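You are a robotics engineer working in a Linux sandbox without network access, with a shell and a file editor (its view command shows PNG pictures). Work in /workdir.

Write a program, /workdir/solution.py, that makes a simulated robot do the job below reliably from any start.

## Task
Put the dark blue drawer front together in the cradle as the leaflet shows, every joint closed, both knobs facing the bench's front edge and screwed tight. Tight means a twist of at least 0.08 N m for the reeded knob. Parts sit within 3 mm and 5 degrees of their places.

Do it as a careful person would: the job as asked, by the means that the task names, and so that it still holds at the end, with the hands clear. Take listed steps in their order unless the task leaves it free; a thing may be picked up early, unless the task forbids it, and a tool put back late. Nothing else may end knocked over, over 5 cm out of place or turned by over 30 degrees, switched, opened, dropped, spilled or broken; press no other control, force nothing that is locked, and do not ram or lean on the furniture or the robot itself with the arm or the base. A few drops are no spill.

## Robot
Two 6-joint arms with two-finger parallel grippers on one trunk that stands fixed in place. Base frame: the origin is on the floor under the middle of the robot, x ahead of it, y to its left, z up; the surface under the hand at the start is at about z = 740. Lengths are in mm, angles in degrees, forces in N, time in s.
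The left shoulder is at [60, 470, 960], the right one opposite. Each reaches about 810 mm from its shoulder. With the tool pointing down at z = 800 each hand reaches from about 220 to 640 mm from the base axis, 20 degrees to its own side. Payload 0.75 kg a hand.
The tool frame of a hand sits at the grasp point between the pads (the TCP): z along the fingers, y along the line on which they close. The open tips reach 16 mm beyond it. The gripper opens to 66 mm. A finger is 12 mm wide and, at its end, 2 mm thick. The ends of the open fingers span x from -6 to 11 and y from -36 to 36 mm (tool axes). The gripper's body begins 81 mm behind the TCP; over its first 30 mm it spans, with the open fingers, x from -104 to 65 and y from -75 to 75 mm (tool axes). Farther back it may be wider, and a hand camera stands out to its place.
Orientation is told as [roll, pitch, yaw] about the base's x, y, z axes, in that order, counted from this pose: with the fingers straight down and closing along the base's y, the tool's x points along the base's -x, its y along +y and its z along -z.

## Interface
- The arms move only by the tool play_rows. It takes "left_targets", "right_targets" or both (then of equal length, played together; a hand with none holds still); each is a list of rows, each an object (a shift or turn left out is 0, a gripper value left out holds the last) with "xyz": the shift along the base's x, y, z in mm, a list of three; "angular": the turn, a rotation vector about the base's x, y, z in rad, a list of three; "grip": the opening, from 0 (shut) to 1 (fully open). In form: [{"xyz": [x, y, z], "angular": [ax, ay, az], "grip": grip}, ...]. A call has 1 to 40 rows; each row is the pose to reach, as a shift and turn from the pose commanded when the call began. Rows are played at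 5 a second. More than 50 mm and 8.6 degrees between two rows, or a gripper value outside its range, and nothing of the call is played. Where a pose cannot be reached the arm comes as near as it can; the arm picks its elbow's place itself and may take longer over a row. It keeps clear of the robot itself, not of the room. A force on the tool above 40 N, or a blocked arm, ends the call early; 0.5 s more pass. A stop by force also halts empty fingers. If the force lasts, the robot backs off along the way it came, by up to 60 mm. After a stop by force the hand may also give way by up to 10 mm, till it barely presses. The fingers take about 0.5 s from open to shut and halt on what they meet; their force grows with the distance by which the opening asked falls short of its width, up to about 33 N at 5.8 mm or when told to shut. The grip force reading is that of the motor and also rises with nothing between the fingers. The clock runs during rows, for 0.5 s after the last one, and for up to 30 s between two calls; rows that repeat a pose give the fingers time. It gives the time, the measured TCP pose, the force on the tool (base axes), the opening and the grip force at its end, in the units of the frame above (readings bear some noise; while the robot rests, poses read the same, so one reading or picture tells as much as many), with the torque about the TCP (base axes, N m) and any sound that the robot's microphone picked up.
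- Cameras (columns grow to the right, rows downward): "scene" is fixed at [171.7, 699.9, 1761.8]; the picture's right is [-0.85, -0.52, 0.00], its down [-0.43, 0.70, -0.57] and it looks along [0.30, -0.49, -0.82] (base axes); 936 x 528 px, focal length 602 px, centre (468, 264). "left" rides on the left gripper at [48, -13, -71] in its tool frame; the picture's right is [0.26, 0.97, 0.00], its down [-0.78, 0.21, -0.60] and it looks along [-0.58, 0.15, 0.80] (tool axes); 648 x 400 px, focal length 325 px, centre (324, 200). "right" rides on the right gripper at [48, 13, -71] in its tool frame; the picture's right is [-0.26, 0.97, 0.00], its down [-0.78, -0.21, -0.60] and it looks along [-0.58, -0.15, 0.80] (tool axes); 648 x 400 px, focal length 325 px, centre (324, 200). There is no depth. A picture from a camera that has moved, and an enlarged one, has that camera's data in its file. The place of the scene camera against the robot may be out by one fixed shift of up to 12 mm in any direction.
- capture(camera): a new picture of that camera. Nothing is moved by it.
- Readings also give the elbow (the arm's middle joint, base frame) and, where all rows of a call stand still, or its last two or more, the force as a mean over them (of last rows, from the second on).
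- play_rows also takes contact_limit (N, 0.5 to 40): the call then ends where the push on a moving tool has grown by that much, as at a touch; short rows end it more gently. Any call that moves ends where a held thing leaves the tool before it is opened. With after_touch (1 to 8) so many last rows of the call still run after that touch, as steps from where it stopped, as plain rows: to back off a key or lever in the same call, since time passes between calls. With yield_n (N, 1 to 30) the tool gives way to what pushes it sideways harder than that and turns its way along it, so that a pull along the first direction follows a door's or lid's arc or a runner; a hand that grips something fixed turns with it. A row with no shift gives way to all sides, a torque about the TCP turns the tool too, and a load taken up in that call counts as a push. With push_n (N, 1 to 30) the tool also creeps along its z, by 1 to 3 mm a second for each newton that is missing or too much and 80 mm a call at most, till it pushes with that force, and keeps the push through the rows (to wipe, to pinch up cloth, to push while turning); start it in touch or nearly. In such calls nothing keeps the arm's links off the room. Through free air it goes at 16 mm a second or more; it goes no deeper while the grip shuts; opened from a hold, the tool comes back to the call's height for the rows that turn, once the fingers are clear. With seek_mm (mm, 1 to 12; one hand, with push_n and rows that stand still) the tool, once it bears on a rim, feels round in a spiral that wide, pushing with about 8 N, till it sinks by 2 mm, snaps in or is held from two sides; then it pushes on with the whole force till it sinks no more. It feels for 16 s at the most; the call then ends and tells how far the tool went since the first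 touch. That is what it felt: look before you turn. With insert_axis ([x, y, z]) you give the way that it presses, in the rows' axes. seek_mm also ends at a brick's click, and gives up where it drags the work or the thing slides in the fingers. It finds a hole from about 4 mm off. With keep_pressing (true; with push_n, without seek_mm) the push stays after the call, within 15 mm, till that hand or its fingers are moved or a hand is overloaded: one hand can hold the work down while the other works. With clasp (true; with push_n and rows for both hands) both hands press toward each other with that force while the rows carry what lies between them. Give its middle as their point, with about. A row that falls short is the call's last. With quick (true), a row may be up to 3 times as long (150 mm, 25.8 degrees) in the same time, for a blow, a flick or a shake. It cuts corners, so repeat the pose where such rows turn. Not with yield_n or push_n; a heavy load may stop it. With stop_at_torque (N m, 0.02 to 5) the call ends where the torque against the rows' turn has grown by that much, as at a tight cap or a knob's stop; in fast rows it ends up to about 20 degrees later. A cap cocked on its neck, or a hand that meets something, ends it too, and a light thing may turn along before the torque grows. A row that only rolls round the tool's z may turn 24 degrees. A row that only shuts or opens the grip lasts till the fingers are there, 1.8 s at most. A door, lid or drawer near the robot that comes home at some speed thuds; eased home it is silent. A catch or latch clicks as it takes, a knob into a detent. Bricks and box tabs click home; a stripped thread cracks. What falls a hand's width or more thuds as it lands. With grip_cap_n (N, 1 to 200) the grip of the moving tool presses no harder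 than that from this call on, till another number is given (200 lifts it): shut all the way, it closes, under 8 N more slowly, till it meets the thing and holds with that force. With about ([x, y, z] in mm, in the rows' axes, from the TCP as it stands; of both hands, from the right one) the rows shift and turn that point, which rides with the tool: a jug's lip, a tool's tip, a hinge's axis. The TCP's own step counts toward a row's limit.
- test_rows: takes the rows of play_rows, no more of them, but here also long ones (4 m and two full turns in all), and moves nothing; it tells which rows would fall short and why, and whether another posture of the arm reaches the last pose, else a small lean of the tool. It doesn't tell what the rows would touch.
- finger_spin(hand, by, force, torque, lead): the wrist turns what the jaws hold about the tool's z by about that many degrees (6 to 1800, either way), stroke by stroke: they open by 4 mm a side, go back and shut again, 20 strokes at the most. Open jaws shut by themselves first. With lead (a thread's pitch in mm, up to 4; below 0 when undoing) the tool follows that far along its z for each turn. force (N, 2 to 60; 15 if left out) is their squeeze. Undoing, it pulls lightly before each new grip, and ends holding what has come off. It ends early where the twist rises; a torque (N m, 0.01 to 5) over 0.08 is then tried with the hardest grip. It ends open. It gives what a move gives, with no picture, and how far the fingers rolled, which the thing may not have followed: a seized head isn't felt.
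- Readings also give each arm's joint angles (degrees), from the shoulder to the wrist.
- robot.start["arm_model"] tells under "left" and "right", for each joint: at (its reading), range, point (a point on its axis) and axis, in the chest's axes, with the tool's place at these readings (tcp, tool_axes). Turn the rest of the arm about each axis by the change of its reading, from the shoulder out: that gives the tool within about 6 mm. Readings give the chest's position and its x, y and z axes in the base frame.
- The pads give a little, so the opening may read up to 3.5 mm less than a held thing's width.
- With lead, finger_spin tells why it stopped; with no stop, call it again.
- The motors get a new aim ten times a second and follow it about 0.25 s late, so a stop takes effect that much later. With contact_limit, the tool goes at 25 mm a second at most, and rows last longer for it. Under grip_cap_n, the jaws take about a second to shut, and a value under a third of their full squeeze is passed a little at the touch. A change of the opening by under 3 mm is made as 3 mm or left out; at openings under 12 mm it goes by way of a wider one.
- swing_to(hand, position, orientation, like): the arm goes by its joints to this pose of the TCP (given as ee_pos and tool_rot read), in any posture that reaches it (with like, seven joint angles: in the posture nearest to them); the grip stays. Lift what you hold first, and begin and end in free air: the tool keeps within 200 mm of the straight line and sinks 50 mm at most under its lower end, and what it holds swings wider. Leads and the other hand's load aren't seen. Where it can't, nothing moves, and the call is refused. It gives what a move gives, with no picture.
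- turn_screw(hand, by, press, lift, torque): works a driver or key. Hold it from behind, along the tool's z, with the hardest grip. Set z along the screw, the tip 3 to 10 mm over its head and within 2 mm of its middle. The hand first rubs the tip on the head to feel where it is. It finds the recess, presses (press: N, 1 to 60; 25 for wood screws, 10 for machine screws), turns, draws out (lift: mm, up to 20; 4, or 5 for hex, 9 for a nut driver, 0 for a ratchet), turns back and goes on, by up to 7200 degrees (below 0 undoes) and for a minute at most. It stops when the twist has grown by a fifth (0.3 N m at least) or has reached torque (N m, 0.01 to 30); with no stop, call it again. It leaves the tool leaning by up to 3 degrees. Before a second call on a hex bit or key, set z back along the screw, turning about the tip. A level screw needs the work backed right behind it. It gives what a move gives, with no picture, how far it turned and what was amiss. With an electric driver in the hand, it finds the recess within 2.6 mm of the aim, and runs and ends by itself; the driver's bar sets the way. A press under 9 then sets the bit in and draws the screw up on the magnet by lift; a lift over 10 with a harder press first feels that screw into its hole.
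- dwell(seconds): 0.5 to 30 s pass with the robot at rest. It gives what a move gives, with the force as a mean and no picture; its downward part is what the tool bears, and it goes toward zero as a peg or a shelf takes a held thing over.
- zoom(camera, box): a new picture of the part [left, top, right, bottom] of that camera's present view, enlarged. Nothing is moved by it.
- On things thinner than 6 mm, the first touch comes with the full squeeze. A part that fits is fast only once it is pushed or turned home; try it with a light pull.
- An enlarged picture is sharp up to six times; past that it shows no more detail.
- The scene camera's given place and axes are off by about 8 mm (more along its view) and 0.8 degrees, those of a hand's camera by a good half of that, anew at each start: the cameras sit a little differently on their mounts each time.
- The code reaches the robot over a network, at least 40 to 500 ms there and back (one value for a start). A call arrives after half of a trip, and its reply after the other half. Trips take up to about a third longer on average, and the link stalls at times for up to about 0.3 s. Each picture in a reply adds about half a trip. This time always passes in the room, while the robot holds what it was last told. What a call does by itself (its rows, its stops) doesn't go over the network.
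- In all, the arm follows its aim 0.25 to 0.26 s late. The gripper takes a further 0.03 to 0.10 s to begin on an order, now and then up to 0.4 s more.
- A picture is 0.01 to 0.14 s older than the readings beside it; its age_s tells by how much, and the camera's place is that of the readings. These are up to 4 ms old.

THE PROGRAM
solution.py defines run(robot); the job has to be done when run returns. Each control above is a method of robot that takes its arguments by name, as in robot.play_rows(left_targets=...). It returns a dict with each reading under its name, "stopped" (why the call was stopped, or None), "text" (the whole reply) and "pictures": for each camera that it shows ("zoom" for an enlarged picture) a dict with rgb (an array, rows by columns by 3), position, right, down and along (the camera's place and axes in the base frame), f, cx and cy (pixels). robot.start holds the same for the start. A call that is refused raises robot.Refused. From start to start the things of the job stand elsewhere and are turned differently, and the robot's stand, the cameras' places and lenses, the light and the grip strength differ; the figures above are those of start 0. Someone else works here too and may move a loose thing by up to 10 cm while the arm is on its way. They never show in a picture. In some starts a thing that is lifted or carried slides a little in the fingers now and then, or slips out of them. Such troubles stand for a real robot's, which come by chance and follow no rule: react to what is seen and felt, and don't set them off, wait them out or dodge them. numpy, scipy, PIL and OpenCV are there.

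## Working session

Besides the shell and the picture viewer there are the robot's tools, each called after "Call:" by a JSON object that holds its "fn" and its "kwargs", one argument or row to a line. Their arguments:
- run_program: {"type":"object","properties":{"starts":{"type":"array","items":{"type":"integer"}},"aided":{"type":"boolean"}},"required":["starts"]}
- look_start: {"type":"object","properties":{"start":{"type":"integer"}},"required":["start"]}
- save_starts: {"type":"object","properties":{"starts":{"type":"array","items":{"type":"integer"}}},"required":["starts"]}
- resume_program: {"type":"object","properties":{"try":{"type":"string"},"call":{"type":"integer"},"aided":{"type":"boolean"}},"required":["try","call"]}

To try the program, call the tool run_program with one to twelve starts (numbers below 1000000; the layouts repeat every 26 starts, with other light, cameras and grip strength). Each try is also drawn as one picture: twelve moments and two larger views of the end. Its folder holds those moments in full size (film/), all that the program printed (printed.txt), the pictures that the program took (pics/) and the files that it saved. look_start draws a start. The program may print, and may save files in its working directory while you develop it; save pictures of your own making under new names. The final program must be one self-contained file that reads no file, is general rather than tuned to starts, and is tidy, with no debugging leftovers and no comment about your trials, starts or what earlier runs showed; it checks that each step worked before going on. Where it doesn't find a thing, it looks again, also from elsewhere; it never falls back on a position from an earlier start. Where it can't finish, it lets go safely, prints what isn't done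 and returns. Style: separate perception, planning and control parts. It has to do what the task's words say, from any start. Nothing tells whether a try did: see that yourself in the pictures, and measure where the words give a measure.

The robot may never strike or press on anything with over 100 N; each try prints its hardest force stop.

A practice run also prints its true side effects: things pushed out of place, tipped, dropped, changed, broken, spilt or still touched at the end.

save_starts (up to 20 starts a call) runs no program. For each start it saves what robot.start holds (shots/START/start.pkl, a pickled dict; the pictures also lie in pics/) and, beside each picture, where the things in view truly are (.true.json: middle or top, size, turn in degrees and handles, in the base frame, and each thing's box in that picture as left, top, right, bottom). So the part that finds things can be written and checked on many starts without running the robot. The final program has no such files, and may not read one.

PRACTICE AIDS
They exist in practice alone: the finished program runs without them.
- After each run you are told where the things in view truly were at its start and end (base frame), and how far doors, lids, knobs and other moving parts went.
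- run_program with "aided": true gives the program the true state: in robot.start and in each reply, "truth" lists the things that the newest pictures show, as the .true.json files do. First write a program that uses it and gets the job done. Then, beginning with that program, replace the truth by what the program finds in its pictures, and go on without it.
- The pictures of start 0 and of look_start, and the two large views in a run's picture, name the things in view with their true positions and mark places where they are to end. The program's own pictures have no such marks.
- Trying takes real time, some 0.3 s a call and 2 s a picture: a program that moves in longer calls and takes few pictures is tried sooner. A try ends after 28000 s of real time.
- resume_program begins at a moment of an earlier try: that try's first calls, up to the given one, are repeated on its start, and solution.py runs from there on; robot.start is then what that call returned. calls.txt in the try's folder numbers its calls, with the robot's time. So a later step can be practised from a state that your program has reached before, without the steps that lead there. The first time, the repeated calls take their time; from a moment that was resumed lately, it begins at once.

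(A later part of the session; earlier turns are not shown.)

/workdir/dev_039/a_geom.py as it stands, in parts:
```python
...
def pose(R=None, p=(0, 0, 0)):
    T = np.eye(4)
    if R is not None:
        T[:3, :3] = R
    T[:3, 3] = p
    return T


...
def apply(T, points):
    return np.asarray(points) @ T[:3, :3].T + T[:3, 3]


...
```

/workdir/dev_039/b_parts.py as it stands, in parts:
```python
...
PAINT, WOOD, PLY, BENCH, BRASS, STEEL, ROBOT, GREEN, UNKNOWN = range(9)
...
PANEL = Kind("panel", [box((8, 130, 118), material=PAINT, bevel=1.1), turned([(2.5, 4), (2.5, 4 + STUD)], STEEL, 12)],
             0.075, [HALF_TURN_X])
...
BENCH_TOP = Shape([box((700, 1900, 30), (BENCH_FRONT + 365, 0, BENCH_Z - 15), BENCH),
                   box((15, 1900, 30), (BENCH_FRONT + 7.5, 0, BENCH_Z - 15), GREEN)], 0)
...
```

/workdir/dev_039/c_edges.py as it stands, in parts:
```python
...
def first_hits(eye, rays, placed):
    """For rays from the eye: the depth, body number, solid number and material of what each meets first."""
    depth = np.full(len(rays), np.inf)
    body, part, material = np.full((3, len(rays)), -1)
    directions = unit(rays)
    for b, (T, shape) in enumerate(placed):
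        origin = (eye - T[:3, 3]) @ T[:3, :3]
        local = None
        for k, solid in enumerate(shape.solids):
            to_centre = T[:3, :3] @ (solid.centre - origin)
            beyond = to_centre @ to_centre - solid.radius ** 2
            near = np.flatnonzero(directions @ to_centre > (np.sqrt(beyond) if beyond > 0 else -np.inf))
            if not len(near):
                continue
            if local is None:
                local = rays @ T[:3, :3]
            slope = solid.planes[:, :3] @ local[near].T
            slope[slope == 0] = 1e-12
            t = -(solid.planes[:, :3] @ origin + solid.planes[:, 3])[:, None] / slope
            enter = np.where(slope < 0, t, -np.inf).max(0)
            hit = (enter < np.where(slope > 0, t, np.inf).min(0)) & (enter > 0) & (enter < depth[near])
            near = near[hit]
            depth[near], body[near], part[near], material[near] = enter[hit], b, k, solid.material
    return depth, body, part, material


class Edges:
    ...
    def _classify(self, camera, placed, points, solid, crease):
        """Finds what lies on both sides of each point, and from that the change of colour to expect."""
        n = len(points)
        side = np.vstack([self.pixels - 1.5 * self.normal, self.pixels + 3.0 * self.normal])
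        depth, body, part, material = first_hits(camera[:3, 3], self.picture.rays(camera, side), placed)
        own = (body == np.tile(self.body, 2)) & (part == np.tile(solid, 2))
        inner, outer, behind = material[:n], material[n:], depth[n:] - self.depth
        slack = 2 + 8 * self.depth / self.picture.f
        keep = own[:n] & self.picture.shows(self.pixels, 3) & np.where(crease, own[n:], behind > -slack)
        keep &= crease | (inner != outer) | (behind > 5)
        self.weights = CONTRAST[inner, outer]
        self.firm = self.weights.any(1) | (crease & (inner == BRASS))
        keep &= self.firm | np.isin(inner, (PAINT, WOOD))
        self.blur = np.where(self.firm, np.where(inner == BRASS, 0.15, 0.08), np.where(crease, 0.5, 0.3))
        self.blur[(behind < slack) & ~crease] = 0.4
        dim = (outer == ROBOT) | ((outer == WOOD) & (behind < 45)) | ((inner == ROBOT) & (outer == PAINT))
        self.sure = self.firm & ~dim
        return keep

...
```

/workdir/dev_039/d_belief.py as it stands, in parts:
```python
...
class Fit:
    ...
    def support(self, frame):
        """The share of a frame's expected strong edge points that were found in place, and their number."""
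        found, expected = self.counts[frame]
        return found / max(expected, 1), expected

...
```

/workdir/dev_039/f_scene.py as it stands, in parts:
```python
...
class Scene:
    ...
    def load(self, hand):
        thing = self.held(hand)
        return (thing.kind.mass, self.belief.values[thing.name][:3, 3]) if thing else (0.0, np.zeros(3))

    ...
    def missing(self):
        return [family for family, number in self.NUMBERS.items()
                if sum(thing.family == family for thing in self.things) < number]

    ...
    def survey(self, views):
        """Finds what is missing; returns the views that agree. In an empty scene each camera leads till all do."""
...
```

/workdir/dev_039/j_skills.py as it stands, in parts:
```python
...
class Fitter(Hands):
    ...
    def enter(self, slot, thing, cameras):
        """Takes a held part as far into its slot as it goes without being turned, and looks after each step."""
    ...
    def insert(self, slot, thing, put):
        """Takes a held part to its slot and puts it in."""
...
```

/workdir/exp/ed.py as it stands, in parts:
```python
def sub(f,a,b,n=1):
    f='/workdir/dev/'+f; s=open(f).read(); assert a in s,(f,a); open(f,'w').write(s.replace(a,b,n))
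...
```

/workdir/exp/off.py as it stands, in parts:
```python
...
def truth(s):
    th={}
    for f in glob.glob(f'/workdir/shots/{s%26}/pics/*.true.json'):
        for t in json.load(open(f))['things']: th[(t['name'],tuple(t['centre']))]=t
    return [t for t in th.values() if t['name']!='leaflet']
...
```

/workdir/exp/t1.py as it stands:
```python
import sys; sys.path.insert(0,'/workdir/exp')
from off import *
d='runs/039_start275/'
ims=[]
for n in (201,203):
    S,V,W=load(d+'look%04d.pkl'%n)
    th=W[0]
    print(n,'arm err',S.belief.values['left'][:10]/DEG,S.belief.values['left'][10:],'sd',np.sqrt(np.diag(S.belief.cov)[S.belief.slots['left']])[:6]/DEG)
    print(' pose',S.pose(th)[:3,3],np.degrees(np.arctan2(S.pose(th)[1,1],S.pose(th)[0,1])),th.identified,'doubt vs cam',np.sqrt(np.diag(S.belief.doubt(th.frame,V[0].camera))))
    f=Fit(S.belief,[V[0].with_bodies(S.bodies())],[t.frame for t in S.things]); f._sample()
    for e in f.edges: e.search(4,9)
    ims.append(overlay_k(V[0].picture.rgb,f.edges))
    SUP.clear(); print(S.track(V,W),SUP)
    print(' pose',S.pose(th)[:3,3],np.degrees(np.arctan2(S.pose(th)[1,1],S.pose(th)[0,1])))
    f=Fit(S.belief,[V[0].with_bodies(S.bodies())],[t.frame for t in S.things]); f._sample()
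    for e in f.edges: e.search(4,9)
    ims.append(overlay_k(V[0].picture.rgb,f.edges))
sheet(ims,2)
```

```bash
cd /workdir && cat dev/e_search.py; grep -nE 'SETBACK|!' runs/039_start{259,265,277}/log.txt | cut -c1-330
```

```text
# ======================================================================================
# Perception: finding things anywhere on the bench
# ======================================================================================


def silhouette(picture, camera, placed):
    """A mask of the pixels that some (pose, shape) pairs cover."""
    mask = np.zeros(picture.size[::-1], np.uint8)
    for T, shape in placed:
        for solid in shape.solids:
            points = apply(inverse(camera) @ T, solid.points)
            a, b = points[solid.edges[:, 0]], points[solid.edges[:, 1]]
            cut = (a[:, 2] < 20) != (b[:, 2] < 20)
            share = (20 - a[cut, 2:]) / (b[cut, 2:] - a[cut, 2:])
            points = np.vstack([points[points[:, 2] >= 20], a[cut] + share * (b[cut] - a[cut])])
            if len(points) > 2:
                pixels = np.clip(picture.pixels(np.eye(4), points)[0], -30000, 30000).astype(np.int32)
                cv2.fillConvexPoly(mask, cv2.convexHull(pixels), 1)
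    return mask


class BenchMap:
    """Some pictures laid over the bench: at a chosen height, where it shows paint, wood, brass or paper."""

    CELL = 3.0
    XS, YS = np.arange(BENCH_FRONT - 30, 830, CELL), np.arange(-780, 820, CELL)

    def __init__(self, sights):
        """Each sight is a picture, its camera's pose and the mask of what hides the bench in it."""
        self.layers, self.maps = [], {}
        grid = self._grid(BENCH_Z)[15::6, ::6]
        for picture, camera, hidden in sights:
            free = 1 - cv2.dilate(hidden, np.ones((7, 7), np.uint8))
            pixels, depth = picture.pixels(camera, grid)
            pixels = pixels[picture.shows(pixels) & (depth > 0)].astype(int)
            pixels = pixels[free[pixels[:, 1], pixels[:, 0]] > 0]
            if len(pixels) > 5:
                colours = self._colours(picture.channels, picture.channels[pixels[:, 1], pixels[:, 0]])
                self.layers.append((picture, camera, colours * free[..., None]))

    @staticmethod
    def _colours(channels, samples):
        """The bench's colour is that of the brighter samples. Paper is cooler, and may make up most of them."""
        def tint(values):
            return values[..., 1:] / (values[..., :1] + 0.02)

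        bright = samples[samples[:, 0] >= np.median(samples[:, 0])]
        bench, tints = np.median(bright, axis=0), tint(channels)
        light, (warmth, green) = channels[..., 0] / bench[0], np.moveaxis(tints - tint(bench), -1, 0)
        paint = np.clip((-warmth - 0.1) / 0.1, 0, 1) * (light < 0.8) * (green < 0.15)
        wood = np.clip((warmth - 0.12) / 0.1, 0, 1) * (light > 0.35)
        brass = np.clip((warmth - 0.55) / 0.2, 0, 1) * (light > 0.1)
        paper = np.clip((np.percentile(tint(bright)[:, 0], 75) - tints[..., 0]) / 0.07, 0, 1)
        layers = paint, wood * (1 - brass), np.maximum(brass, 0.6 * wood), paper, np.ones_like(light)
        return np.dstack(layers).astype(np.float32)

    def _grid(self, height):
        xs, ys = np.meshgrid(self.XS, self.YS, indexing="ij")
        return np.stack([xs, ys, np.full(xs.shape, height)], -1)

    def at(self, height):
        """Maps of the four colours from -1 (not there) through 0 (unseen) to 1."""
        if height not in self.maps:
            grid, total = self._grid(height), 0
            for picture, camera, colours in self.layers:
                pixels, depth = picture.pixels(camera, grid)
                steepness = (camera[2, 3] - height) / np.linalg.norm(grid - camera[:3, 3], axis=-1)
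                weight = (depth > 0) * np.maximum(steepness, 0) ** 4 * np.minimum(picture.f / np.abs(depth), 1)
                seen = cv2.remap(colours, pixels.astype(np.float32), None, cv2.INTER_LINEAR)
                total = total + weight[..., None] * seen
            total = total + np.zeros((*grid.shape[:2], 5))
            self.maps[height] = ((2 * total[..., :4] - total[..., 4:]) / (total[..., 4:] + 0.003)).astype(np.float32)
        return self.maps[height]

    def bare(self, footprints):
        """Where the bench was seen with nothing on it or near, or nothing but things with these outlines."""
        colour, known = self.at(BENCH_Z + 10)[..., :3].max(-1), np.zeros((len(self.XS), len(self.YS)), np.uint8)
        for points in footprints:
            cv2.fillConvexPoly(known, cv2.convexHull(self.cells(points)[:, ::-1].astype(np.int32)), 1)
        near = cv2.dilate(known, np.ones((15, 15), np.uint8)) > 0
        empty = (colour < -0.3) | (near & (colour < 0.3)) | (known > 0)
        return cv2.erode(empty.astype(np.uint8), np.ones((5, 5), np.uint8))

    @classmethod
    def cells(cls, points):
        return ((points[:, :2] - (cls.XS[0], cls.YS[0])) / cls.CELL).astype(int)

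    def leaflet(self):
        """The pose of the leaflet's lower edge at which its sheet covers the most paper; None if too little shows."""
        def marks(places):
            turn, scores = places[:, 2:] * DEG, 0
            points = np.dstack([places[:, :1] + np.cos(turn) * x - np.sin(turn) * y,
                                places[:, 1:2] + np.sin(turn) * x + np.cos(turn) * y, 0 * turn + z + BENCH_Z])
            for picture, camera, colours in self.layers:
                pixels, depth = picture.pixels(camera, points.astype(np.float32))
                paper = cv2.blur(colours[..., 3] - 0.35 * colours[..., 4], (7, 7))
                seen = cv2.remap(paper, pixels.astype(np.float32), None, cv2.INTER_LINEAR)
                scores = scores + (seen * (depth > 0)) @ weights
            return scores

        grid = np.array(list(itertools.product([0], np.arange(-250, 251, 25) * 1.0, np.arange(-37, 335, 24.7))))
        inside = (np.abs(grid[:, 1]) < SHEET[0] / 2) & (np.abs(grid[:, 2] - SHEET[1] / 2) < SHEET[1] / 2)
        (x, y, z), weights = SHEET_LEAN @ grid.T, np.where(inside, 1, -1) / inside.sum()
        places = np.array(list(itertools.product(range(480, 860, 30), range(-690, 700, 45), range(-30, 31, 12))), float)
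        for scale in (1, 0.5, 0.25, 0.12):
            best = places[np.argsort(-marks(places))[:4]]
            places = np.vstack([place + scale * np.array([15, 22, 6]) * (np.indices((3, 3, 3)).reshape(3, -1).T - 1)
                                for place in best])
        scores = marks(places)
        x, y, turn = places[scores.argmax()]
        return pose(rot_z(turn * DEG) @ SHEET_LEAN, (x, y, BENCH_Z)) if scores.max() > 0.35 else None

    def match(self, pattern, count):
        """The best few (score, pose) pairs of a pattern."""
        values = self.at(pattern.height)[..., pattern.colour]
        rows, columns = np.nonzero(cv2.erode(values, np.ones((3, 3))) > 0.3)
        if not len(rows):
            return []
        border = pattern.reach // 2
        top, left = max(rows.min() - border, 0), max(columns.min() - border, 0)
        values = values[top:rows.max() + border + 1, left:columns.max() + border + 1]
        scores = np.array([cv2.filter2D(values, -1, kernel, borderType=cv2.BORDER_CONSTANT)
                           for kernel in pattern.kernels])
        best, turn, found = scores.max(0), scores.argmax(0), []
        for _ in range(count):
            i, j = np.unravel_index(best.argmax(), best.shape)
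            place = pose(rot_z(pattern.turns[turn[i, j]]), (self.XS[top + i], self.YS[left + j], BENCH_Z))
            found.append((best[i, j], place @ pattern.rest))
            cv2.circle(best, (int(j), int(i)), int(pattern.apart / self.CELL), -1.0, -1)
        return found


class Pattern:
    """What a thing shows from above when it rests in some way: patches of its colour, and a rim without."""

    def __init__(self, kind, attitude, lift, height, colour, patches, turns, apart, least=0.4):
        self.kind, self.colour, self.apart, self.least = kind, colour, apart, least
        self.rest, self.height, self.turns = pose(attitude, lift * EZ), BENCH_Z + height, np.array(turns) * DEG
        radius = max(np.hypot(abs(x) + a / 2 + 12, abs(y) + b / 2 + 12) for x, y, a, b in patches)
        self.reach = int(radius / BenchMap.CELL)
        ticks = np.arange(-self.reach, self.reach + 1) * BenchMap.CELL
        xs, ys = np.meshgrid(ticks, ticks, indexing="ij")
        self.kernels = [self._kernel(xs * np.cos(t) + ys * np.sin(t), ys * np.cos(t) - xs * np.sin(t), patches)
                        for t in self.turns]

    @staticmethod
    def _kernel(xs, ys, patches):
        def area(x, y, a, b):
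            cover = (np.clip((a / 2 - np.abs(xs - x)) / BenchMap.CELL + 0.5, 0, 1)
                     * np.clip((b / 2 - np.abs(ys - y)) / BenchMap.CELL + 0.5, 0, 1))
            return cover / cover.sum()

        kernel = 0
        for x, y, a, b in patches:
            rim = sum(area(x + s * (a / 2 + 6), y, 8, b) + area(x, y + s * (b / 2 + 6), a, 8) for s in (-1, 1))
            kernel = kernel + (area(x, y, a - 2, b - 2) / 2 - rim / 8) / len(patches)
        return kernel.astype(np.float32)


PATTERNS = {
    "cradle": [Pattern(CRADLE, np.eye(3), 0, 34, 1,
                       [(0, s * 190, 60, 20) for s in (-1, 1)]
                       + [(t * 20.5, s * 125, 20, 70) for s in (-1, 1) for t in (-1, 1)],
                       range(-40, 41, 2), 100, 0.15)],
    "rail": [Pattern(RAIL, np.eye(3), 22.5, 45, 0, [(0, 0, 20, 360)], range(-90, 90, 2), 25),
             Pattern(RAIL, FACE_UP, 10, 20, 0, [(0, 0, 45, 360)], range(-90, 90, 2), 40)],
    "panel": [Pattern(PANEL, FACE_UP, 10, 14, 0, [(0, 0, 118, 130)], range(-90, 90, 4), 80)],
    "upright": [Pattern(MUNTIN, FACE_UP, 10, 20, 0, [(0, 0, 100, 45)], range(-90, 90, 5), 40),
                Pattern(MUNTIN, rot_x(np.pi / 2), 22.5, 45, 0, [(0, 0, 20, 100)], range(-90, 90, 5), 25)],
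    "knob": [Pattern(KNOB, FACE_UP, 0, 20, 2, [(0, 0, 26, 26)], (0, 45), 25)],
}


def propped(T):
    """Whether a knob at T would have to lean on something to stay so."""
    return min(np.abs(np.arcsin(T[2, 0].clip(-1, 1)) - np.arcsin(R[2, 0])) for R in KNOB.rests) > 6 * DEG


def tumbled(kind, T):
    """The poses in which a part that has fallen would show from above much as it does at T."""
    def on_bench(there):
        return shifted(there, (BENCH_Z - apply(there, kind.shape.points)[:, 2].min()) * EZ)

    if kind is KNOB:
        attitudes = [FACE_UP, FACE_DOWN] + [rot_z(turn * DEG) @ TOPPLED for turn in range(0, 360, 30)]
        attitudes += [rot_z(turn * DEG) @ rot_y(dip * DEG) for dip in (-20, -50, 45) for turn in range(0, 360, 40)]
        return [on_bench(pose(R, apply(T, -18 * EX) + 18 * R[:, 0])) for R in attitudes]
    level = np.flatnonzero(np.abs(T[2, :3]) < 0.5)
    spans = np.ptp(kind.shape.points, axis=0)[level[::-1]]
    rises = sorted(itertools.product((0, -20, 20, -40, 40), repeat=2), key=np.linalg.norm)[1:]
    leans = np.arcsin(np.clip(rises / spans, -0.8, 0.8)) @ np.eye(3)[level]
    return [on_bench(T @ pose(rotation(lean))) for lean in leans] + [shifted(T, lift * EZ) for lift in (20, 40, 57)]
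runs/039_start259/log.txt:27:[40 80]   ! play_rows stopped in row 4 (left hand): the force on the tool passed its limit at 40 N (the readings are from after the stop); the commanded pose is now the measured one | stops so far: 1, the hardest at 40 N stopped in row 4 (left hand): the force on the tool passed its limit at 40 N (th
runs/039_start259/log.txt:30:[41 81] SETBACK Setback('the arm was stopped: stopped in row 4 (left hand): the force on the tool passed its limit at 40 N (th ['fill', 'deliver', 'insert', 'fit', 'enter', 'push_home', 'push', 'press', 'follow']
runs/039_start265/log.txt:216:[267 413] SETBACK Lost("the panel isn't where it should be") ['fill', 'pick', 'find', 'expect']
runs/039_start265/log.txt:217:[268 415]   ! play_rows stopped in row 1 (right hand): the held thing left the tool; the commanded pose is now the measured one | stopped in row 1 (right hand): the held thing left the tool; the commanded pose is now the measured one
runs/039_start265/log.txt:274:[344 537]   ! play_rows stopped in row 5 (right hand): the held thing left the tool; the commanded pose is now the measured one | stopped in row 5 (right hand): the held thing left the tool; the commanded pose is now the measured one
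runs/039_start265/log.txt:275:[344 537] SETBACK Lost("the rail isn't where it should be") ['fill', 'deliver', 'pass_on', 'travel', 'follow']
runs/039_start277/log.txt:422:[522 870] SETBACK Lost("the knob isn't where it should be") ['fill', 'pick', 'close_on', 'find', 'expect']
```

```bash
cd /workdir && sed -n 5,48p runs/039_start259/log.txt | cut -c1-200; sed -n 140,345p dev/j_skills.py
```

```text
[15 39]     look upright 19 d3.0/0.2 93/99 52/62 52/61   
[16 40] checkpoint
[16 40] PICK rail 49 left w20 at[ 0.  4. 12.] z[ 0.  -0.3 -1. ] x[ 0.  -1.   0.3] cost 0.9 q [ 41.  44.  69.  12.  56. 129.] bottom rail
[18 52]     look rail 49 d0.5/0.8 132/133 92/92   
[20 53]     look rail 49 d1.1/0.7 113/117 92/92   
[26 61]     look rail 49 d1.2/1.5 94/94 75/77   
[26 61]   held w20 at[ 1.  5. 12.] z[ 0.  -0.3 -1. ] x[-0.  -1.   0.3] width 19.4
[26 61] INSERT bottom rail left cost 0.5 q [ 35.  50.  53.  12.  68. 121.]
[28 64]     look rail 49 d0.0/0.1 60/61 75/77   
[30 72]     lift 33.1..33.4 aside 3.9 [-2.4 -0.3 33.2] rot [ 0.   0.2 -0.5] lean -0.0 F [-3.  3.  1.]
[32 72]     look rail 49 d1.6/0.6 196/214 161/170   
[32 72]     lift 33.3..35.7 aside 3.6 [-1.8  0.1 34.5] rot [ 0.3  0.7 -0.5] lean -0.0 F [-3.  3.  1.]
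[34 75]     lift 23.8..23.9 aside 0.6 [-0.5  0.2 23.9] rot [0. 0. 0.] lean -0.0 F [ 3. -3.  2.]
[36 75]     look rail 49 d0.5/0.0 163/173 133/139   
[36 75]     lift 23.6..23.9 aside 0.9 [-0.3  0.6 23.8] rot [0.  0.1 0.1] lean -0.0 F [ 3. -3.  2.]
[36 75]   STEP bottom rail 22 [0. 0. 0.]
[37 77]     lift 18.2..18.7 aside 0.8 [-0.4 -0.6 18.5] rot [-0.1 -0.3  0. ] lean -0.0 F [-6.  5.  6.]
[37 77]     lift 18.2..18.7 aside 0.8 [-0.4 -0.6 18.5] rot [-0.1 -0.3  0. ] lean -0.0 F [-6.  5.  6.]
[39 77]     look rail 49 d0.2/0.1 173/179 143/147   
[39 77]     lift 18.3..19.6 aside 1.0 [-0.5 -0.7 18.9] rot [-0.2 -0.3  0.1] lean -0.0 F [-6.  5.  6.]
[39 77]   PUSH bottom rail 5
[39 77]     lift 18.3..19.6 aside 1.0 [-0.5 -0.7 18.9] rot [-0.2 -0.3  0.1] lean -0.0 F [-6.  5.  6.]
[40 80]   ! play_rows stopped in row 4 (left hand): the force on the tool passed its limit at 40 N (the readings are from after the stop); the commanded pose is now the measured one | stops so far: 1,
[40 80]     lift 18.1..19.9 aside 1.2 [-0.1 -1.  19. ] rot [-0.3 -0.1  0.1] lean -0.0 F [10. -6.  5.]
[40 80]     lift 18.1..19.9 aside 1.2 [-0.1 -1.  19. ] rot [-0.3 -0.1  0.1] lean -0.0 F [10. -6.  5.]
[41 81] SETBACK Setback('the arm was stopped: stopped in row 4 (left hand): the force on the tool passed its limit at 40 N (th ['fill', 'deliver', 'insert', 'fit', 'enter', 'push_home', 'push', 'press
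[42 82] checkpoint
[42 82] INSERT bottom rail left cost 0.4 q [ 35.  50.  54.  12.  66. 121.]
[44 84]     look rail 49 d0.2/0.2 59/60 69/74   
[46 96]     lift 34.7..35.7 aside 3.6 [-2.2  0.3 35.2] rot [ 0.2  0.3 -0.4] lean -0.0 F [-4.  3.  1.]
[48 96]     look rail 49 d0.6/0.2 219/227 131/136   
[48 96]     lift 34.9..36.8 aside 3.1 [-1.9 -0.  35.8] rot [ 0.3  0.2 -0.4] lean -0.0 F [-4.  3.  1.]
[53 101]     settle [-1.9 -0.1 10.4] [-0.4 -0.8  2.9] [ 0.5 -0.1  1.6] [ 1.  -0.6  1. ] [ 1.1 -1.3  2.7] [-0.6  0.  -1.9] F [ 15. -11.  -4.]
[53 101]     lift 23.6..23.7 aside 0.9 [-0.6  0.  23.6] rot [-0.   0.1 -0.1] lean -0.0 F [ 15. -11.  -4.]
[55 101]     look rail 49 d0.5/0.3 179/188 124/127   
[55 101]     lift 23.5..24.4 aside 0.8 [-0.6  0.3 23.9] rot [-0.1 -0.1 -0.1] lean -0.0 F [ 15. -11.  -4.]
[55 101]   STEP bottom rail 22 [0. 0. 0.]
[56 104]     lift 19.8..21.4 aside 2.4 [ 1.4 -1.  20.6] rot [-0.2 -0.3  0.2] lean -0.0 F [-18.  12.   4.]
[57 105]     lift 11.9..16.2 aside 2.1 [-1.4  0.7 14.1] rot [ 0.7  0.3 -0.1] lean -0.0 F [ 2. -3.  4.]
[57 105]     lift 11.9..16.2 aside 2.1 [-1.4  0.7 14.1] rot [ 0.7  0.3 -0.1] lean -0.0 F [ 2. -3.  4.]
[59 105]     look rail 49 d0.2/0.2 170/183 111/116   
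[59 105]     lift 12.1..16.7 aside 1.4 [-1.   0.6 14.4] rot [0.7 0.1 0. ] lean -0.0 F [ 2. -3.  4.]
[59 105]   PUSH bottom rail 5
[59 105]     lift 12.1..16.7 aside 1.4 [-1.   0.6 14.4] rot [0.7 0.1 0. ] lean -0.0 F [ 2. -3.  4.]
        guided = slot.grooved(entry + 3.5)
        loose_ways = [slot.way] + guided * [EX]
        for attempt in range(6):
            points = apply(self.scene.belief.values[thing.name], slot.leading_points())
            self.settle(thing.holder, self.aim(slot, thing, entry + 3.5, nudge), points, 0.7, loose_ways)
            self.look_at_joint(slot, thing, entry, cameras)
            lifts, aside, angle = self.offsets(slot, thing, nudge)
            miss = np.abs(aside[:, 1]) if guided else np.linalg.norm(aside, axis=1)
            square = angle < (1.5 + 2 * guided + 0.3 * attempt) * DEG
            if square and miss.max() < 0.9 + 0.2 * attempt and lifts.max() < entry + 7:
                return

    def push(self, slot, thing, lift, nudge, force):
        """Moves the part on to so far from home, and presses there with a force."""
        way = self.scene.pose(slot.base.thing)[:3, :3] @ slot.way
        self.press(thing.holder, self.aim(slot, thing, lift, nudge), force * way)
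        return self.offsets(slot, thing)[0]

    def step_in(self, slot, thing, entry, nudge):
        """Takes the part gently a little past an entry, and more firmly if it seems to be only just in."""
        lift = self.push(slot, thing, entry - 4.5, nudge, 0).max()
        if lift > entry - 2.5:
            lift = self.push(slot, thing, entry - 4.5, nudge, 3).max()
        if entry - 2.5 < lift < entry - 0.5:
            self.push(slot, thing, entry - 6, nudge, 6)

    def push_home(self, slot, thing, force):
        """Pushes the part to its stop, harder where it sticks, and presses it there with a force."""
        lift, extra = self.offsets(slot, thing)[0].mean(), 0
        while extra < 15:
            target = max(lift - 16, slot.stop)
            before, lift = lift, self.push(slot, thing, target, 0, extra + force * (target == 0)).mean()
            if lift < slot.stop + 2:
                break
            extra += 5 * (before - lift < 2)

    def draw_back(self, slot, thing, lift):
        """Draws a held part straight back till it is so far from home."""
        way = self.scene.pose(slot.base.thing)[:3, :3] @ slot.way * (self.offsets(slot, thing)[0].min() - lift)
        self.glide(thing.holder, shifted(self.scene.tool(thing.holder), way), stride=8)

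    def look_round(self, slot, thing, entry, cameras):
        """Puts less trust in what is known, and looks at a joint from where the cameras are and from a new side."""
        self.scene.relax(0.3)
        self.find(cameras, thing, self.joint_points(slot, entry))
        cameras[:] = self.watch(thing.holder, slot, self.grasp_of(thing), anew=True)
        self.find(cameras, thing, self.joint_points(slot, entry))

    def enter(self, slot, thing, cameras):
        """Takes a held part as far into its slot as it goes without being turned, and looks after each step."""
        tries, pushes, entry = dict.fromkeys(slot.entries, 0), 0, slot.depth
        while True:
            self.look_at_joint(slot, thing, entry, cameras)
            lift = self.offsets(slot, thing)[0].max()
            entry = max((entry for entry in slot.entries if lift > entry - 1.8), default=0)
            thing.identified |= entry < slot.depth
            if pushes and lift < slot.stop + 2 + 0.6 * pushes:
                return
            if pushes == 3 or entry and tries[entry] == len(slot.nudges(entry)):
                raise Setback(f"the {slot.title} won't go in")
            if entry:
                if tries[entry] == 2:
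                    self.look_round(slot, thing, entry, cameras)
                nudge = slot.nudges(entry)[tries[entry]]
                tries[entry] += 1
                self.line_up(slot, thing, entry, nudge, cameras)
                self.step_in(slot, thing, entry, nudge)
            else:
                pushes += 1
                self.push_home(slot, thing, 5 * pushes)

    def stand_up(self, slot, thing, cameras):
        """Brings a rail that is home and still held, and the front with it, to where it belongs in the cradle."""
        scene, hand = self.scene, thing.holder
        self.ease(hand)
        for attempt in range(3):
            home = slot.nominal(scene.pose(scene.cradle))
            if abs(apply(inverse(home), scene.pose(thing)[:3, 3])[0]) < 1 + 0.4 * attempt:
                break
            self.settle(hand, home @ self.grasp_of(thing).tool, self.PADS, 0.6, [EZ])
            scene.sway()
            self.find(cameras, thing)

    def fit(self, slot, thing, cameras):
        """Brings a part that is held before or in its slot home, and lets go of it.

        If that fails it is drawn back, but for a knob that is well on its stud and may have caught the thread.
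        """
        scene, hand = self.scene, thing.holder
        try:
            self.enter(slot, thing, cameras)
            if slot.kind is KNOB:
                tools = [self.aim(slot, thing, slot.stop, roll=roll) for roll in slot.rolls]
                self.glide(hand, *tools, stride=25, free=False)
            elif slot.kind is RAIL:
                self.stand_up(slot, thing, cameras)
        except Setback:
            inside = self.offsets(slot, thing)[0].mean() < min(slot.entries) - 4
            if self.grips(hand) and not (inside and slot.kind is KNOB):
                self.draw_back(slot, thing, slot.depth + 14)
                raise
            if not inside:
                raise
        grasp, T, base = self.grasp_of(thing), scene.pose(thing), slot.base.thing
        scene.seat(thing, base, inverse(scene.pose(base)) @ slot.socket(scene.pose) @ slot.raised(slot.stop))
        slot.thing = thing
        self.ease(hand)
        self.open_and_leave(hand, grasp, T)
        scene.sway(touched=False)
        self.find(cameras, thing)
        if slot.kind is not KNOB:
            self.check_home(slot)

    def check_home(self, slot):
        lifts, aside, angle = self.offsets(slot, slot.thing)
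        if lifts.mean() > 2.5 or lifts.max() > 4 or np.linalg.norm(aside, axis=1).max() > 8 or angle > 6 * DEG:
            raise Setback(f"the {slot.title} isn't home")
        roll, rise = (0.03, 0.05) if slot.base.kind is CRADLE else (0.3, 0.5)
        play = spread((roll, 1.5, 0.7), (2.5, 0.6, rise))
        self.scene.belief.loosen(slot.thing.name, spread((0.1, 0, 0), (0, 0, 0.5)))
        self.scene.belief.observe(slot.thing.frame, slot.base.thing.frame, slot.offset, play)
        slot.fast = True

    def insert(self, slot, thing, put):
        """Takes a held part to its slot and puts it in."""
        hand = thing.holder
        self.scene.turn(thing, inverse(put.turn))
        self.travel(put.arm)
        self.find([hand], thing)
        self.glide(hand, self.aim(slot, thing, slot.depth + 12))
        self.fit(slot, thing, self.watch(hand, slot, self.grasp_of(thing)))

    def reseat(self, slot):
        """Takes hold of a part that doesn't sit right in its slot, and brings it home."""
        thing = slot.thing
        option = Planner(self.space(), thing, slot).regrasp()
        if not option:
            raise Setback(f"the {slot.title} is out of reach")
        hand = option.arm.hand
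        self.travel(option.arm, option.grasp.opening)
        cameras = self.watch(hand, slot, option.grasp)
        self.close_on(hand, thing, option.grasp, cameras)
        self.scene.hold(hand, thing, option.grasp)
        slot.thing = None
        self.sync()
        self.fit(slot, thing, cameras)

    # Screwing a knob tight

    def centre_on(self, hand, slot):
        """Measures a knob on its stud and puts the open fingers round it; returns how far it is from home."""
        scene, knob = self.scene, slot.thing
        self.grip(hand, self.KNOB_CLEAR)
        scene.sway()
        scene.belief.loosen(knob.name, spread((0, 0.7, 0.7), (1, 0.3, 0.3)))
        self.find([hand], knob)
        axes = axes_from(scene.pose(slot.base.thing)[:3, 0], scene.tool(hand)[:3, 1])
        self.settle(hand, pose(axes, apply(scene.pose(knob), -KNOB_GRIP * EX)), self.PADS, 0.9)
        return self.offsets(slot, knob)[0].mean()

    def twist(self, hand, moves, squeeze):
        """Rolls and grips as told, and returns the twist at the end. After a stop, the front is held down anew."""
        stopped = self.arms.twist(hand, moves, squeeze)
        torque = self.arms.torque(hand)
        self.sync()
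        if stopped and self.steadying:
            self.press(self.steadying, self.scene.tool(self.steadying), -self.STEADYING_PUSH * EZ)
        return torque

    def run_down(self, hand, start, end, strokes):
        """Turns a knob by light strokes while the hand stays centred; returns their number, and if it got stiff."""
        centre = self.scene.tool(hand)[:3, 3]
        for count in range(1, strokes + 1):
            torque = self.twist(hand, [(self.KNOB_CLEAR, start), (0, end)], self.LIGHT_GRIP)
            stiff = torque > self.SNUG_TWIST or self.scene.opening[hand] < 20
            if stiff or np.linalg.norm(self.scene.tool(hand)[:3, 3] - centre) > 2.5:
                break
        return count, stiff

    def feel_home(self, hand, start, end):
        """Turns a knob by one stroke in short pieces; True as soon as it gets stiff."""
        self.twist(hand, [(self.KNOB_CLEAR, start), (0, start)], self.FIRM_GRIP)
        for angle in np.linspace(start, end, int(abs(end - start) / (22 * DEG)) + 2)[1:]:
            before = self.scene.tool(hand)[:3, 3]
            torque = self.twist(hand, [(0, angle)], self.FIRM_GRIP)
            jump = np.linalg.norm(self.scene.tool(hand)[:3, 3] - before)
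            if torque > self.SNUG_TWIST + 0.02 or jump > 1.8 or self.scene.opening[hand] < KNOB_WIDTH - 4:
                return True
        return False

    def pull_tight(self, hand, start):
        """Turns a knob on by small steps with the hardest grip; True once it bears a twist that shows it tight."""
        torques = []
        self.twist(hand, [(self.KNOB_CLEAR, start)], HARDEST_GRIP)
        for angle in np.arange(1, 10) * 1.1 * DEG:
            torques.append(self.twist(hand, [(0, start + SIDE[hand] * angle)], HARDEST_GRIP))
            if self.scene.opening[hand] < KNOB_WIDTH - 6 or len(torques) > 3 and max(torques[-2:]) < self.SNUG_TWIST:
                return False
            if len(torques) > 1 and torques[-2] > self.SNUG_TWIST and torques[-1] > self.TIGHT_TWIST:
                return True
        return np.mean(torques[-5:]) > self.LASTING_TWIST

    def screw(self, hand, slot):
        """Screws the knob at hand down its stud and tight. The longer it is stiff, the less its look counts."""
        strokes, stiffness, lift = 0, 0, self.centre_on(hand, slot)
        start, end = self.space().stroke(self.arm(hand))
```

```bash
cd /workdir && grep -n "class Shape" -A32 dev/a_geom.py; python3 - <<'EOF'
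import json,glob
f=glob.glob('/workdir/shots/15/pics/*.true.json')[0]
print([t for t in json.load(open(f))['things'] if 'panel' in t['name']])
EOF
grep -n "Shape(" dev/*.py
```

```text
168:class Shape:
169-    """Solids that move together. The first `sharp` of them are exact enough to be measured by."""
170-
171-    def __init__(self, solids, sharp=None):
172-        self.solids = solids
173-        self.points = np.vstack([s.points for s in solids])
174-        rows = []
175-        for k, s in enumerate(solids[:sharp]):
176-            for i, j, a, b in s.edges:
177-                rows.append(np.r_[s.points[i], s.points[j], s.planes[a, :3], s.planes[b, :3], k, 0])
178-            rows += [np.r_[np.concatenate(crease), k, 1] for crease in s.creases]
179-        rows = np.array(rows).reshape(-1, 14)
180-        self.starts, self.ends, self.normal_a, self.normal_b = np.split(rows[:, :12], 4, axis=1)
181-        self.owner, self.is_crease = rows[:, 12].astype(int), rows[:, 13] > 0
182-        self.glossy = solids[0].material == PAINT
183-
184-
185-# ======================================================================================
186-# Models: the robot
187-# ======================================================================================
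188-
189-SIDE = {"left": -1, "right": 1}
190-UPPER_ARM, ELBOW_OFFSET, FOREARM, HAND_LENGTH = 305.85, 11.23 * DEG, 300.0, 199.7
191-TOOL_DOWN = np.diag([-1.0, 1.0, -1.0])
192-FULL_OPENING, HARDEST_GRIP = 66.0, 200
193-
194-
195-def other(hand):
196-    return "left" if hand == "right" else "right"
197-
198-
199-def shoulder(hand):
200-    return np.array([60.0, -470.0 * SIDE[hand], 960.0])
[{'name': 'infill panel', 'centre': [612.0, -183.0, 757.0], 'size': [130.0, 118.0, 20.0], 'yaw': 12.0, 'tilt': 7, 'foot_top_z': [740.0, 775.0], 'box': [495, 83, 549, 126]}, {'name': 'infill panel', 'centre': [599.0, 39.0, 750.0], 'size': [130.0, 118.0, 20.0], 'yaw': -83.0, 'tilt': 0, 'foot_top_z': [740.0, 760.0], 'box': [449, 150, 528, 218]}]
dev/b_parts.py:42:        self.name, self.shape, self.mass, self.rests = name, Shape(solids), mass, rests
dev/b_parts.py:82:BENCH_TOP = Shape([box((700, 1900, 30), (BENCH_FRONT + 365, 0, BENCH_Z - 15), BENCH),
dev/b_parts.py:101:    return Shape([Solid(blade, ROBOT), Solid(bulge, ROBOT), box((40, 35, 28), (0, side * 24.5, -67), ROBOT)], 1)
dev/b_parts.py:123:HAND_BODY = Shape([box((46, 156, 30), (0, 0, -93), ROBOT), box((76, 96, 140), (0, 0, -165), ROBOT),
dev/b_parts.py:125:FOREARM_BODY = Shape([box((90, 104, 400), (0, 0, 130), ROBOT)], 0)
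dev/b_parts.py:126:UPPER_ARM_BODY = Shape([box((110, 100, 400), (-30, 0, 140), ROBOT)], 0)
dev/b_parts.py:128:ROBOT_BASE = Shape([box(2 * PLATFORM[1], PLATFORM[0], ROBOT)]
```

```bash
cd /workdir && python3 - <<'EOF'
import sys; sys.path.insert(0,'/workdir/exp')
from ed import *
sub('c_edges.py','''    """For rays from the eye: the depth, body number, solid number and material of what each meets first."""
    depth = np.full(len(rays), np.inf)
''','''    """For rays from the eye: the depth, body number, solid number and material of what each meets first.

    The bench doesn't hide what is wrongly taken to reach a little into it.
    """
    depth, rank = np.full((2, len(rays)), np.inf)
''')
sub('c_edges.py','''        local = None
        for k, solid''','''        local, lag = None, 80 * (shape is BENCH_TOP)
        for k, solid''')
sub('c_edges.py','''(enter > 0) & (enter < depth[near])
            near = near[hit]
            depth[near], body[near], part[near], material[near] = enter[hit], b, k, solid.material
''','''(enter > 0) & (enter + lag < rank[near])
            near = near[hit]
            depth[near], rank[near] = enter[hit], enter[hit] + lag
            body[near], part[near], material[near] = b, k, solid.material
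''')
sub('c_edges.py','''        slack = 2 + 8''','''        behind[np.isin(outer, (BENCH, GREEN)) & (behind < 0)] = 0
        slack = 2 + 8''')
EOF
cat > exp/s9.py <<'EOF'
import sys; sys.path.insert(0,'/workdir/exp')
from off import *
def truth_of(s):
    return truth(s)
for f in sys.argv[1:]:
    s=int(f.split('start')[1].split('/')[0])
    try: S,V,_=load(f)
    except Exception as e: print(f,'ERR',repr(e)[:80]); continue
    if S.things: continue
    t0=time.time(); tied=S.survey(V); tr=truth(s); o=[]
    errs=[]
    for t in S.things:
        if t.family=='cradle': continue
        T=S.pose(t); c=apply(T,(t.kind.probes.min(0)+t.kind.probes.max(0))/2)
        m=min(tr,key=lambda x:np.linalg.norm(x['centre']-c)); errs.append(c-m['centre'])
    errs=np.array(errs); med=np.median(errs,0); dev=np.linalg.norm(errs-med,axis=1)
    fit=S.fit(tied,S.things,False)
    for t in S.things:
        if t.kind is PANEL:
            T=S.pose(t); c=apply(T,(t.kind.probes.min(0)+t.kind.probes.max(0))/2)
            m=min(tr,key=lambda x:np.linalg.norm(x['centre']-c))
            dy=(np.degrees(np.arctan2(T[1,1],T[0,1]))-m['yaw']+90)%180-90
            o.append('yaw%4.0f tilt%3.0f low%3.0f s%.2f%s'%(dy,np.degrees(np.arccos(min(1,abs(T[2,0]))))-m['tilt'],apply(T,t.kind.shape.points)[:,2].min()-740,fit.support(t.frame)[0],' BAD' if abs(dy)>10 else ''))
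    print(f.split('/')[1],'%d/%d'%(len(tied),len(V)),S.missing(),'med',med.round(0),'dev %.1f'%dev.max(),'|',' | '.join(o),'%.0fs'%(time.time()-t0),flush=True)
EOF
python3 exp/s9.py runs/039_start275/survey0011.pkl; DEV=dev_039 python3 exp/s9.py runs/039_start275/survey0011.pkl;  python3 exp/t1.py
```

```text
039_start275 8/8 [] med [-0. -0.  0.] dev 3.5 | yaw  -0 tilt  0 low -3 s0.99 | yaw  -0 tilt  1 low -1 s1.00 14s
039_start275 8/8 [] med [-1. -0.  0.] dev 3.6 | yaw  -0 tilt -0 low -3 s0.99 | yaw  84 tilt 11 low-17 s0.95 BAD 14s
201 arm err [-0.13  0.02  0.03  1.29 -0.59 -5.32  0.01  0.01 -0.21  0.17] [-2.45 -0.31  2.11] sd [0.26 0.15 0.12 0.11 0.07 0.13]
 pose [596.99  35.44 743.15] 1.0548496828361738 False doubt vs cam [0.   0.   0.   1.17 0.89 0.97]
[] ['41/57', '42/57', '42/57', '51/63']
 pose [600.95  41.25 741.87] -89.59348744056152
203 arm err [-0.15  0.02  0.04  1.27 -0.63 -5.3   0.01  0.01 -0.18  0.07] [-2.54 -0.42  2.12] sd [0.26 0.14 0.12 0.1  0.06 0.13]
 pose [598.23  37.03 743.17] -1.6149032576397309 False doubt vs cam [0.03 0.02 0.02 2.64 3.83 3.12]
[] ['3/29', '55/58', '54/79']
 pose [598.45  29.97 741.71] 1.6395161433450112
```

```bash
cd /workdir && F=$(ls runs/03[2-9]*/survey00[01]*.pkl | sort | tr '\n' ' '); echo $F | wc -w; (DEV=dev_039 python3 exp/s9.py $F > /tmp/s9_old.txt 2>&1 &) ; rm -rf /tmp/devA; cp -r dev devA; (DEV=devA python3 exp/s9.py $F > /tmp/s9_new.txt 2>&1 &); sed -n 345,440p dev/j_skills.py; sed -n 205,222p runs/039_start265/log.txt | cut -c1-200;  sed -n 268,284p runs/039_start265/log.txt | cut -c1-200; sed -n 416,428p runs/039_start277/log.txt | cut -c1-200
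```

```text
60
        start, end = self.space().stroke(self.arm(hand))
        lead = PITCH * max(abs(end - start) / (2 * np.pi), 0.1)
        while strokes * lead < 3 * THREAD:
            if lift < (1.5 + stiffness if stiffness else 0.7) and self.pull_tight(hand, start):
                slot.fast = True
                return
            if lift > THREAD - 0.3:
                self.grip(hand, 0)
                self.glide(hand, self.scene.tool(hand) @ pose(None, min(lift - THREAD + 2, 3) * EZ), free=False)
            free = min(int((lift - 1.5) / lead), 5)
            count, stiff = self.run_down(hand, start, end, free) if free > 0 else (1, self.feel_home(hand, start, end))
            strokes, stiffness, lift = strokes + count, stiff * (stiffness + 1), self.centre_on(hand, slot)
        raise Setback(f"the {slot.title} doesn't get tight")

    def steady(self, option, rail, cameras):
        """Takes hold of the top rail, stands the front upright and holds it down."""
        scene, hand = self.scene, option.arm.hand
        self.travel(option.arm, option.grasp.opening)
        scene.sway()
        self.close_on(hand, rail.thing, option.grasp, cameras)
        self.steadying, self.settled = hand, False
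        target = tool = rail.nominal(scene.pose(scene.cradle)) @ option.grasp.tool
        self.settle(hand, tool, self.PADS, 0.8, [EZ])
        for _ in range(3):
            self.press(hand, target, -self.STEADYING_PUSH * EZ)
            miss = (scene.tool(hand) - tool)[:3, 3] * (1, 1, 0)
            if np.linalg.norm(miss) < 1.2:
                break
            target = shifted(target, -miss)
        scene.sway()

    def release(self, option, rail):
        """Takes the steadying hand off the top rail, and leaves the front upright.

        One finger leans the front back, so that its foot slides up to the front cheeks, and lets it down gently.
        """
        hand, grasp, home = option.arm.hand, option.grasp, rail.nominal(self.scene.pose(self.scene.cradle))
        self.steadying = None
        try:
            self.ease(hand)
            self.grip(hand, grasp.opening)
            self.press(hand, shifted(home @ grasp.tool, LEAN_BACK * EX), self.LEANING_PUSH * EX, stride=3)
            self.glide(hand, home @ grasp.tool, stride=2)
            self.settled = True
        finally:
            self.grip(hand, grasp.opening)
            self.glide(hand, *grasp.approach(home)[1:], stride=8)
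        self.scene.sway()

    def straighten(self, rail):
        """Stands the front upright by the middle of its top rail."""
        cradle = self.scene.pose(self.scene.cradle)
        holder = cheapest(rail_hold(self.space(), rail, cradle, hand, self.room.middle) for hand in SIDE)
        if not holder:
            raise Setback(f"the {rail.title} is out of reach")
        try:
            self.steady(holder, rail, [holder.arm.hand, other(holder.arm.hand)])
        finally:
            if self.steadying:
                self.release(holder, rail)

    def tighten(self, slot, rail):
        """Screws a knob tight that sits on its stud, while the other hand steadies the front if it can."""
        scene, knob = self.scene, slot.thing
        turner, holder = screwing(self.space(), slot, rail, scene.pose(scene.cradle))
        if not turner:
            raise Setback(f"the {slot.title} is out of reach")
        hand = turner.arm.hand
        self.travel(turner.arm, self.KNOB_CLEAR)
        try:
            if holder:
                self.steady(holder, rail, [other(hand), hand])
                if np.abs(self.arm(hand).q - turner.arm.q).max() > 5 * DEG:
                    self.travel(turner.arm, self.KNOB_CLEAR)
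            self.find([hand], knob)
            self.glide(hand, turner.grasp.approach(scene.pose(slot.base.thing) @ slot.raised(THREAD))[1])
            try:
                self.screw(hand, slot)
            finally:
                T = scene.pose(knob)
                self.open_and_leave(hand, turner.grasp.measured(inverse(scene.tool(hand)) @ T), T)
        finally:
            if self.steadying:
                self.release(holder, rail)
[251 393]     lift -2.8..-1.3 aside 2.5 [-1.2  1.6 -2.1] rot [-0.6  0.6  0.5] lean 0.3 F [-1. -2. 12.]
[251 393]     lift -2.8..-1.3 aside 2.5 [-1.2  1.6 -2.1] rot [-0.6  0.6  0.5] lean 0.3 F [-1. -2. 12.]
[253 393]     look panel 21 d1.3/1.3 48/50 24/26 24/25   
[253 393]     lift -1.4..-1.0 aside 3.2 [-1.5  1.  -1.2] rot [ 0.1  1.2 -0.2] lean -1.3 F [-1. -2. 12.]
[258 399]     look panel 21 d1.0/0.5 32/33 42/43   
[258 399]     lift -1.1..-0.9 aside 0.8 [ 0.   0.2 -1. ] rot [-0.1 -0.1 -0.5] lean -0.0 F 
[259 401] checkpoint
[259 401] PICK panel 24 right w5 at[-23.  -2.   2.] z[ 0.9  0.3 -0.3] x[ 0.5 -0.6  0.6] cost 0.9 q [ 25.  52.  55.  22.  68. -58.] right panel
[261 406]     look panel 24 d0.2/0.2 35/40 55/55   
[263 408]     look panel 24 d0.4/0.1 27/27 57/57   
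[267 413]     look panel 24 d0.0/0.0 7/13 14/52 14/56 13/52 4/62 2/52 13/61 0/52 3/63 4/45 14/59 4/42 0/55 19/38 1/54 3/38 0/12 20/39 2/58 3/43 LOST  
[267 413] SETBACK Lost("the panel isn't where it should be") ['fill', 'pick', 'find', 'expect']
[268 415]   ! play_rows stopped in row 1 (right hand): the held thing left the tool; the commanded pose is now the measured one | stopped in row 1 (right hand): the held thing left the tool; the comma
[269 416] checkpoint
[283 441] survey tied 8 of 8 ra12[330  60 751] pa21[476 168 846] ra42[476  90 774] mu49[476  90 847] st56[476 247 848] cr66[476  90 740] st74[476 -68 847] kn76[376 556 739] pa103[ 542 -162  756] kn106
[284 447] checkpoint
[284 447] PICK panel 103 right w5 at[-23.  -2.   2.] z[ 0.9  0.3 -0.3] x[ 0.5 -0.6  0.6] cost 0.5 q [ 25.  41.  77.  29.  49. -69.] right panel
[286 454]     look panel 103 d1.3/0.3 37/39 59/61   
[333 508] PICK rail 12 right w45 at[-8. 35.  0.] z[ 0.9 -0.3  0. ] x[-0.3 -0.9  0. ] cost 2.9 q [ 58.  41.  81.  15.  42. 138.] top rail
[336 520]     look rail 12 d0.3/0.2 11/11 91/91   
[338 522]     look rail 12 d0.1/0.1 0/0 91/91   
[342 527]     look rail 12 d0.2/0.2 13/13 73/73   
[342 527]   held w45 at[-8. 33. -0.] z[ 0.9 -0.3  0. ] x[-0.3 -0.9  0. ] width 44.6
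[342 527] PASS rail 12 w20 at[  0.  -4. -12.] z[0.  0.3 1. ] x[ 0.   1.  -0.3] cost 1.3 [368.5  60.5 947.4]
[344 537]   ! play_rows stopped in row 5 (right hand): the held thing left the tool; the commanded pose is now the measured one | stopped in row 5 (right hand): the held thing left the tool; the comma
[344 537] SETBACK Lost("the rail isn't where it should be") ['fill', 'deliver', 'pass_on', 'travel', 'follow']
[345 538] checkpoint
[359 558] survey tied 8 of 8 pa21[476 169 846] ra42[476  90 774] mu49[476  90 847] st56[476 248 847] cr66[476  91 740] st74[477 -67 847] kn76[375 555 739] pa103[477  10 846] kn106[ 585 -327  739] ra11
[361 568]     look rail 114 d0.6/0.1 100/107 108/108   
[362 570] checkpoint
[362 570] PICK rail 114 right w45 at[-8. 35.  0.] z[ 0.9 -0.3  0. ] x[-0.3 -0.9  0. ] cost 2.8 q [ 55.  41.  79.  18.  46. 126.] top rail
[365 581]     look rail 114 d0.4/0.1 19/21 91/91   
[367 583]     look rail 114 d0.4/0.0 13/13 91/91   
[371 588]     look rail 114 d0.5/0.2 12/12 75/75   
[371 588]   held w45 at[-9. 33. -0.] z[ 0.9 -0.3  0. ] x[-0.3 -0.9  0. ] width 44.6
[519 860]     lift -0.3..-0.2 aside 1.3 [ 0.1 -1.1 -0.2] rot [ 0.  -0.1  0.2] lean -0.4 F 
[519 860] INSPECT [] [] 1.1 [-0.1 -0.5  0.4] [ 0.3 -1.   0.2] [-0.9 -0.7  0.5] [-1.8 -0.5  0.3] [-0.3  0.9 -0.1] [-1.  -1.8 -0.8] [-1.1 -1.6  0.1] [-1.  -1.5 -1.2]
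[519 860]   TRUE []
[520 862] checkpoint
[520 862] PICK knob 47 right w30 at[-30.   3.  -0.] z[ 0.9 -0.3  0. ] x[ 0.3  0.9 -0. ] cost 0.9 q [ 29.  22. 111. -20.  58. 131.] right knob
[522 870]     look knob 47 d0.0/0.0 0/0 0/49 0/49 0/48 0/32 0/48 0/45 0/43 0/45 0/44 0/52 0/54 0/48 0/51 0/52 0/50 0/56 0/47 0/38 0/31 0/31 0/47 0/49 0/53 0/50 0/44 0/31 0/30 0/34 0/32 0/33 0/48 0/45 
[522 870] SETBACK Lost("the knob isn't where it should be") ['fill', 'pick', 'close_on', 'find', 'expect']
[523 873] checkpoint
[537 897] survey tied 8 of 8 pa14[469  15 846] pa19[470 175 847] mu26[469  95 847] st33[471 252 848] st39[470 -63 848] kn43[466 173 846] ra52[470  95 775] ra59[469  95 920] cr63[471  96 740] kn76[ 346
[538 902] checkpoint
[538 902] PICK knob 76 right w30 at[-30.  -3.   0.] z[ 0.9  0.3 -0. ] x[ 0.3 -0.9  0. ] cost 0.9 q [  14.   18.  119.   22.   54. -132.] right knob
[540 909]     look knob 76 d0.4/0.6 9/9 53/54   
[542 911]     look knob 76 d0.3/0.4 2/2 65/65   
```

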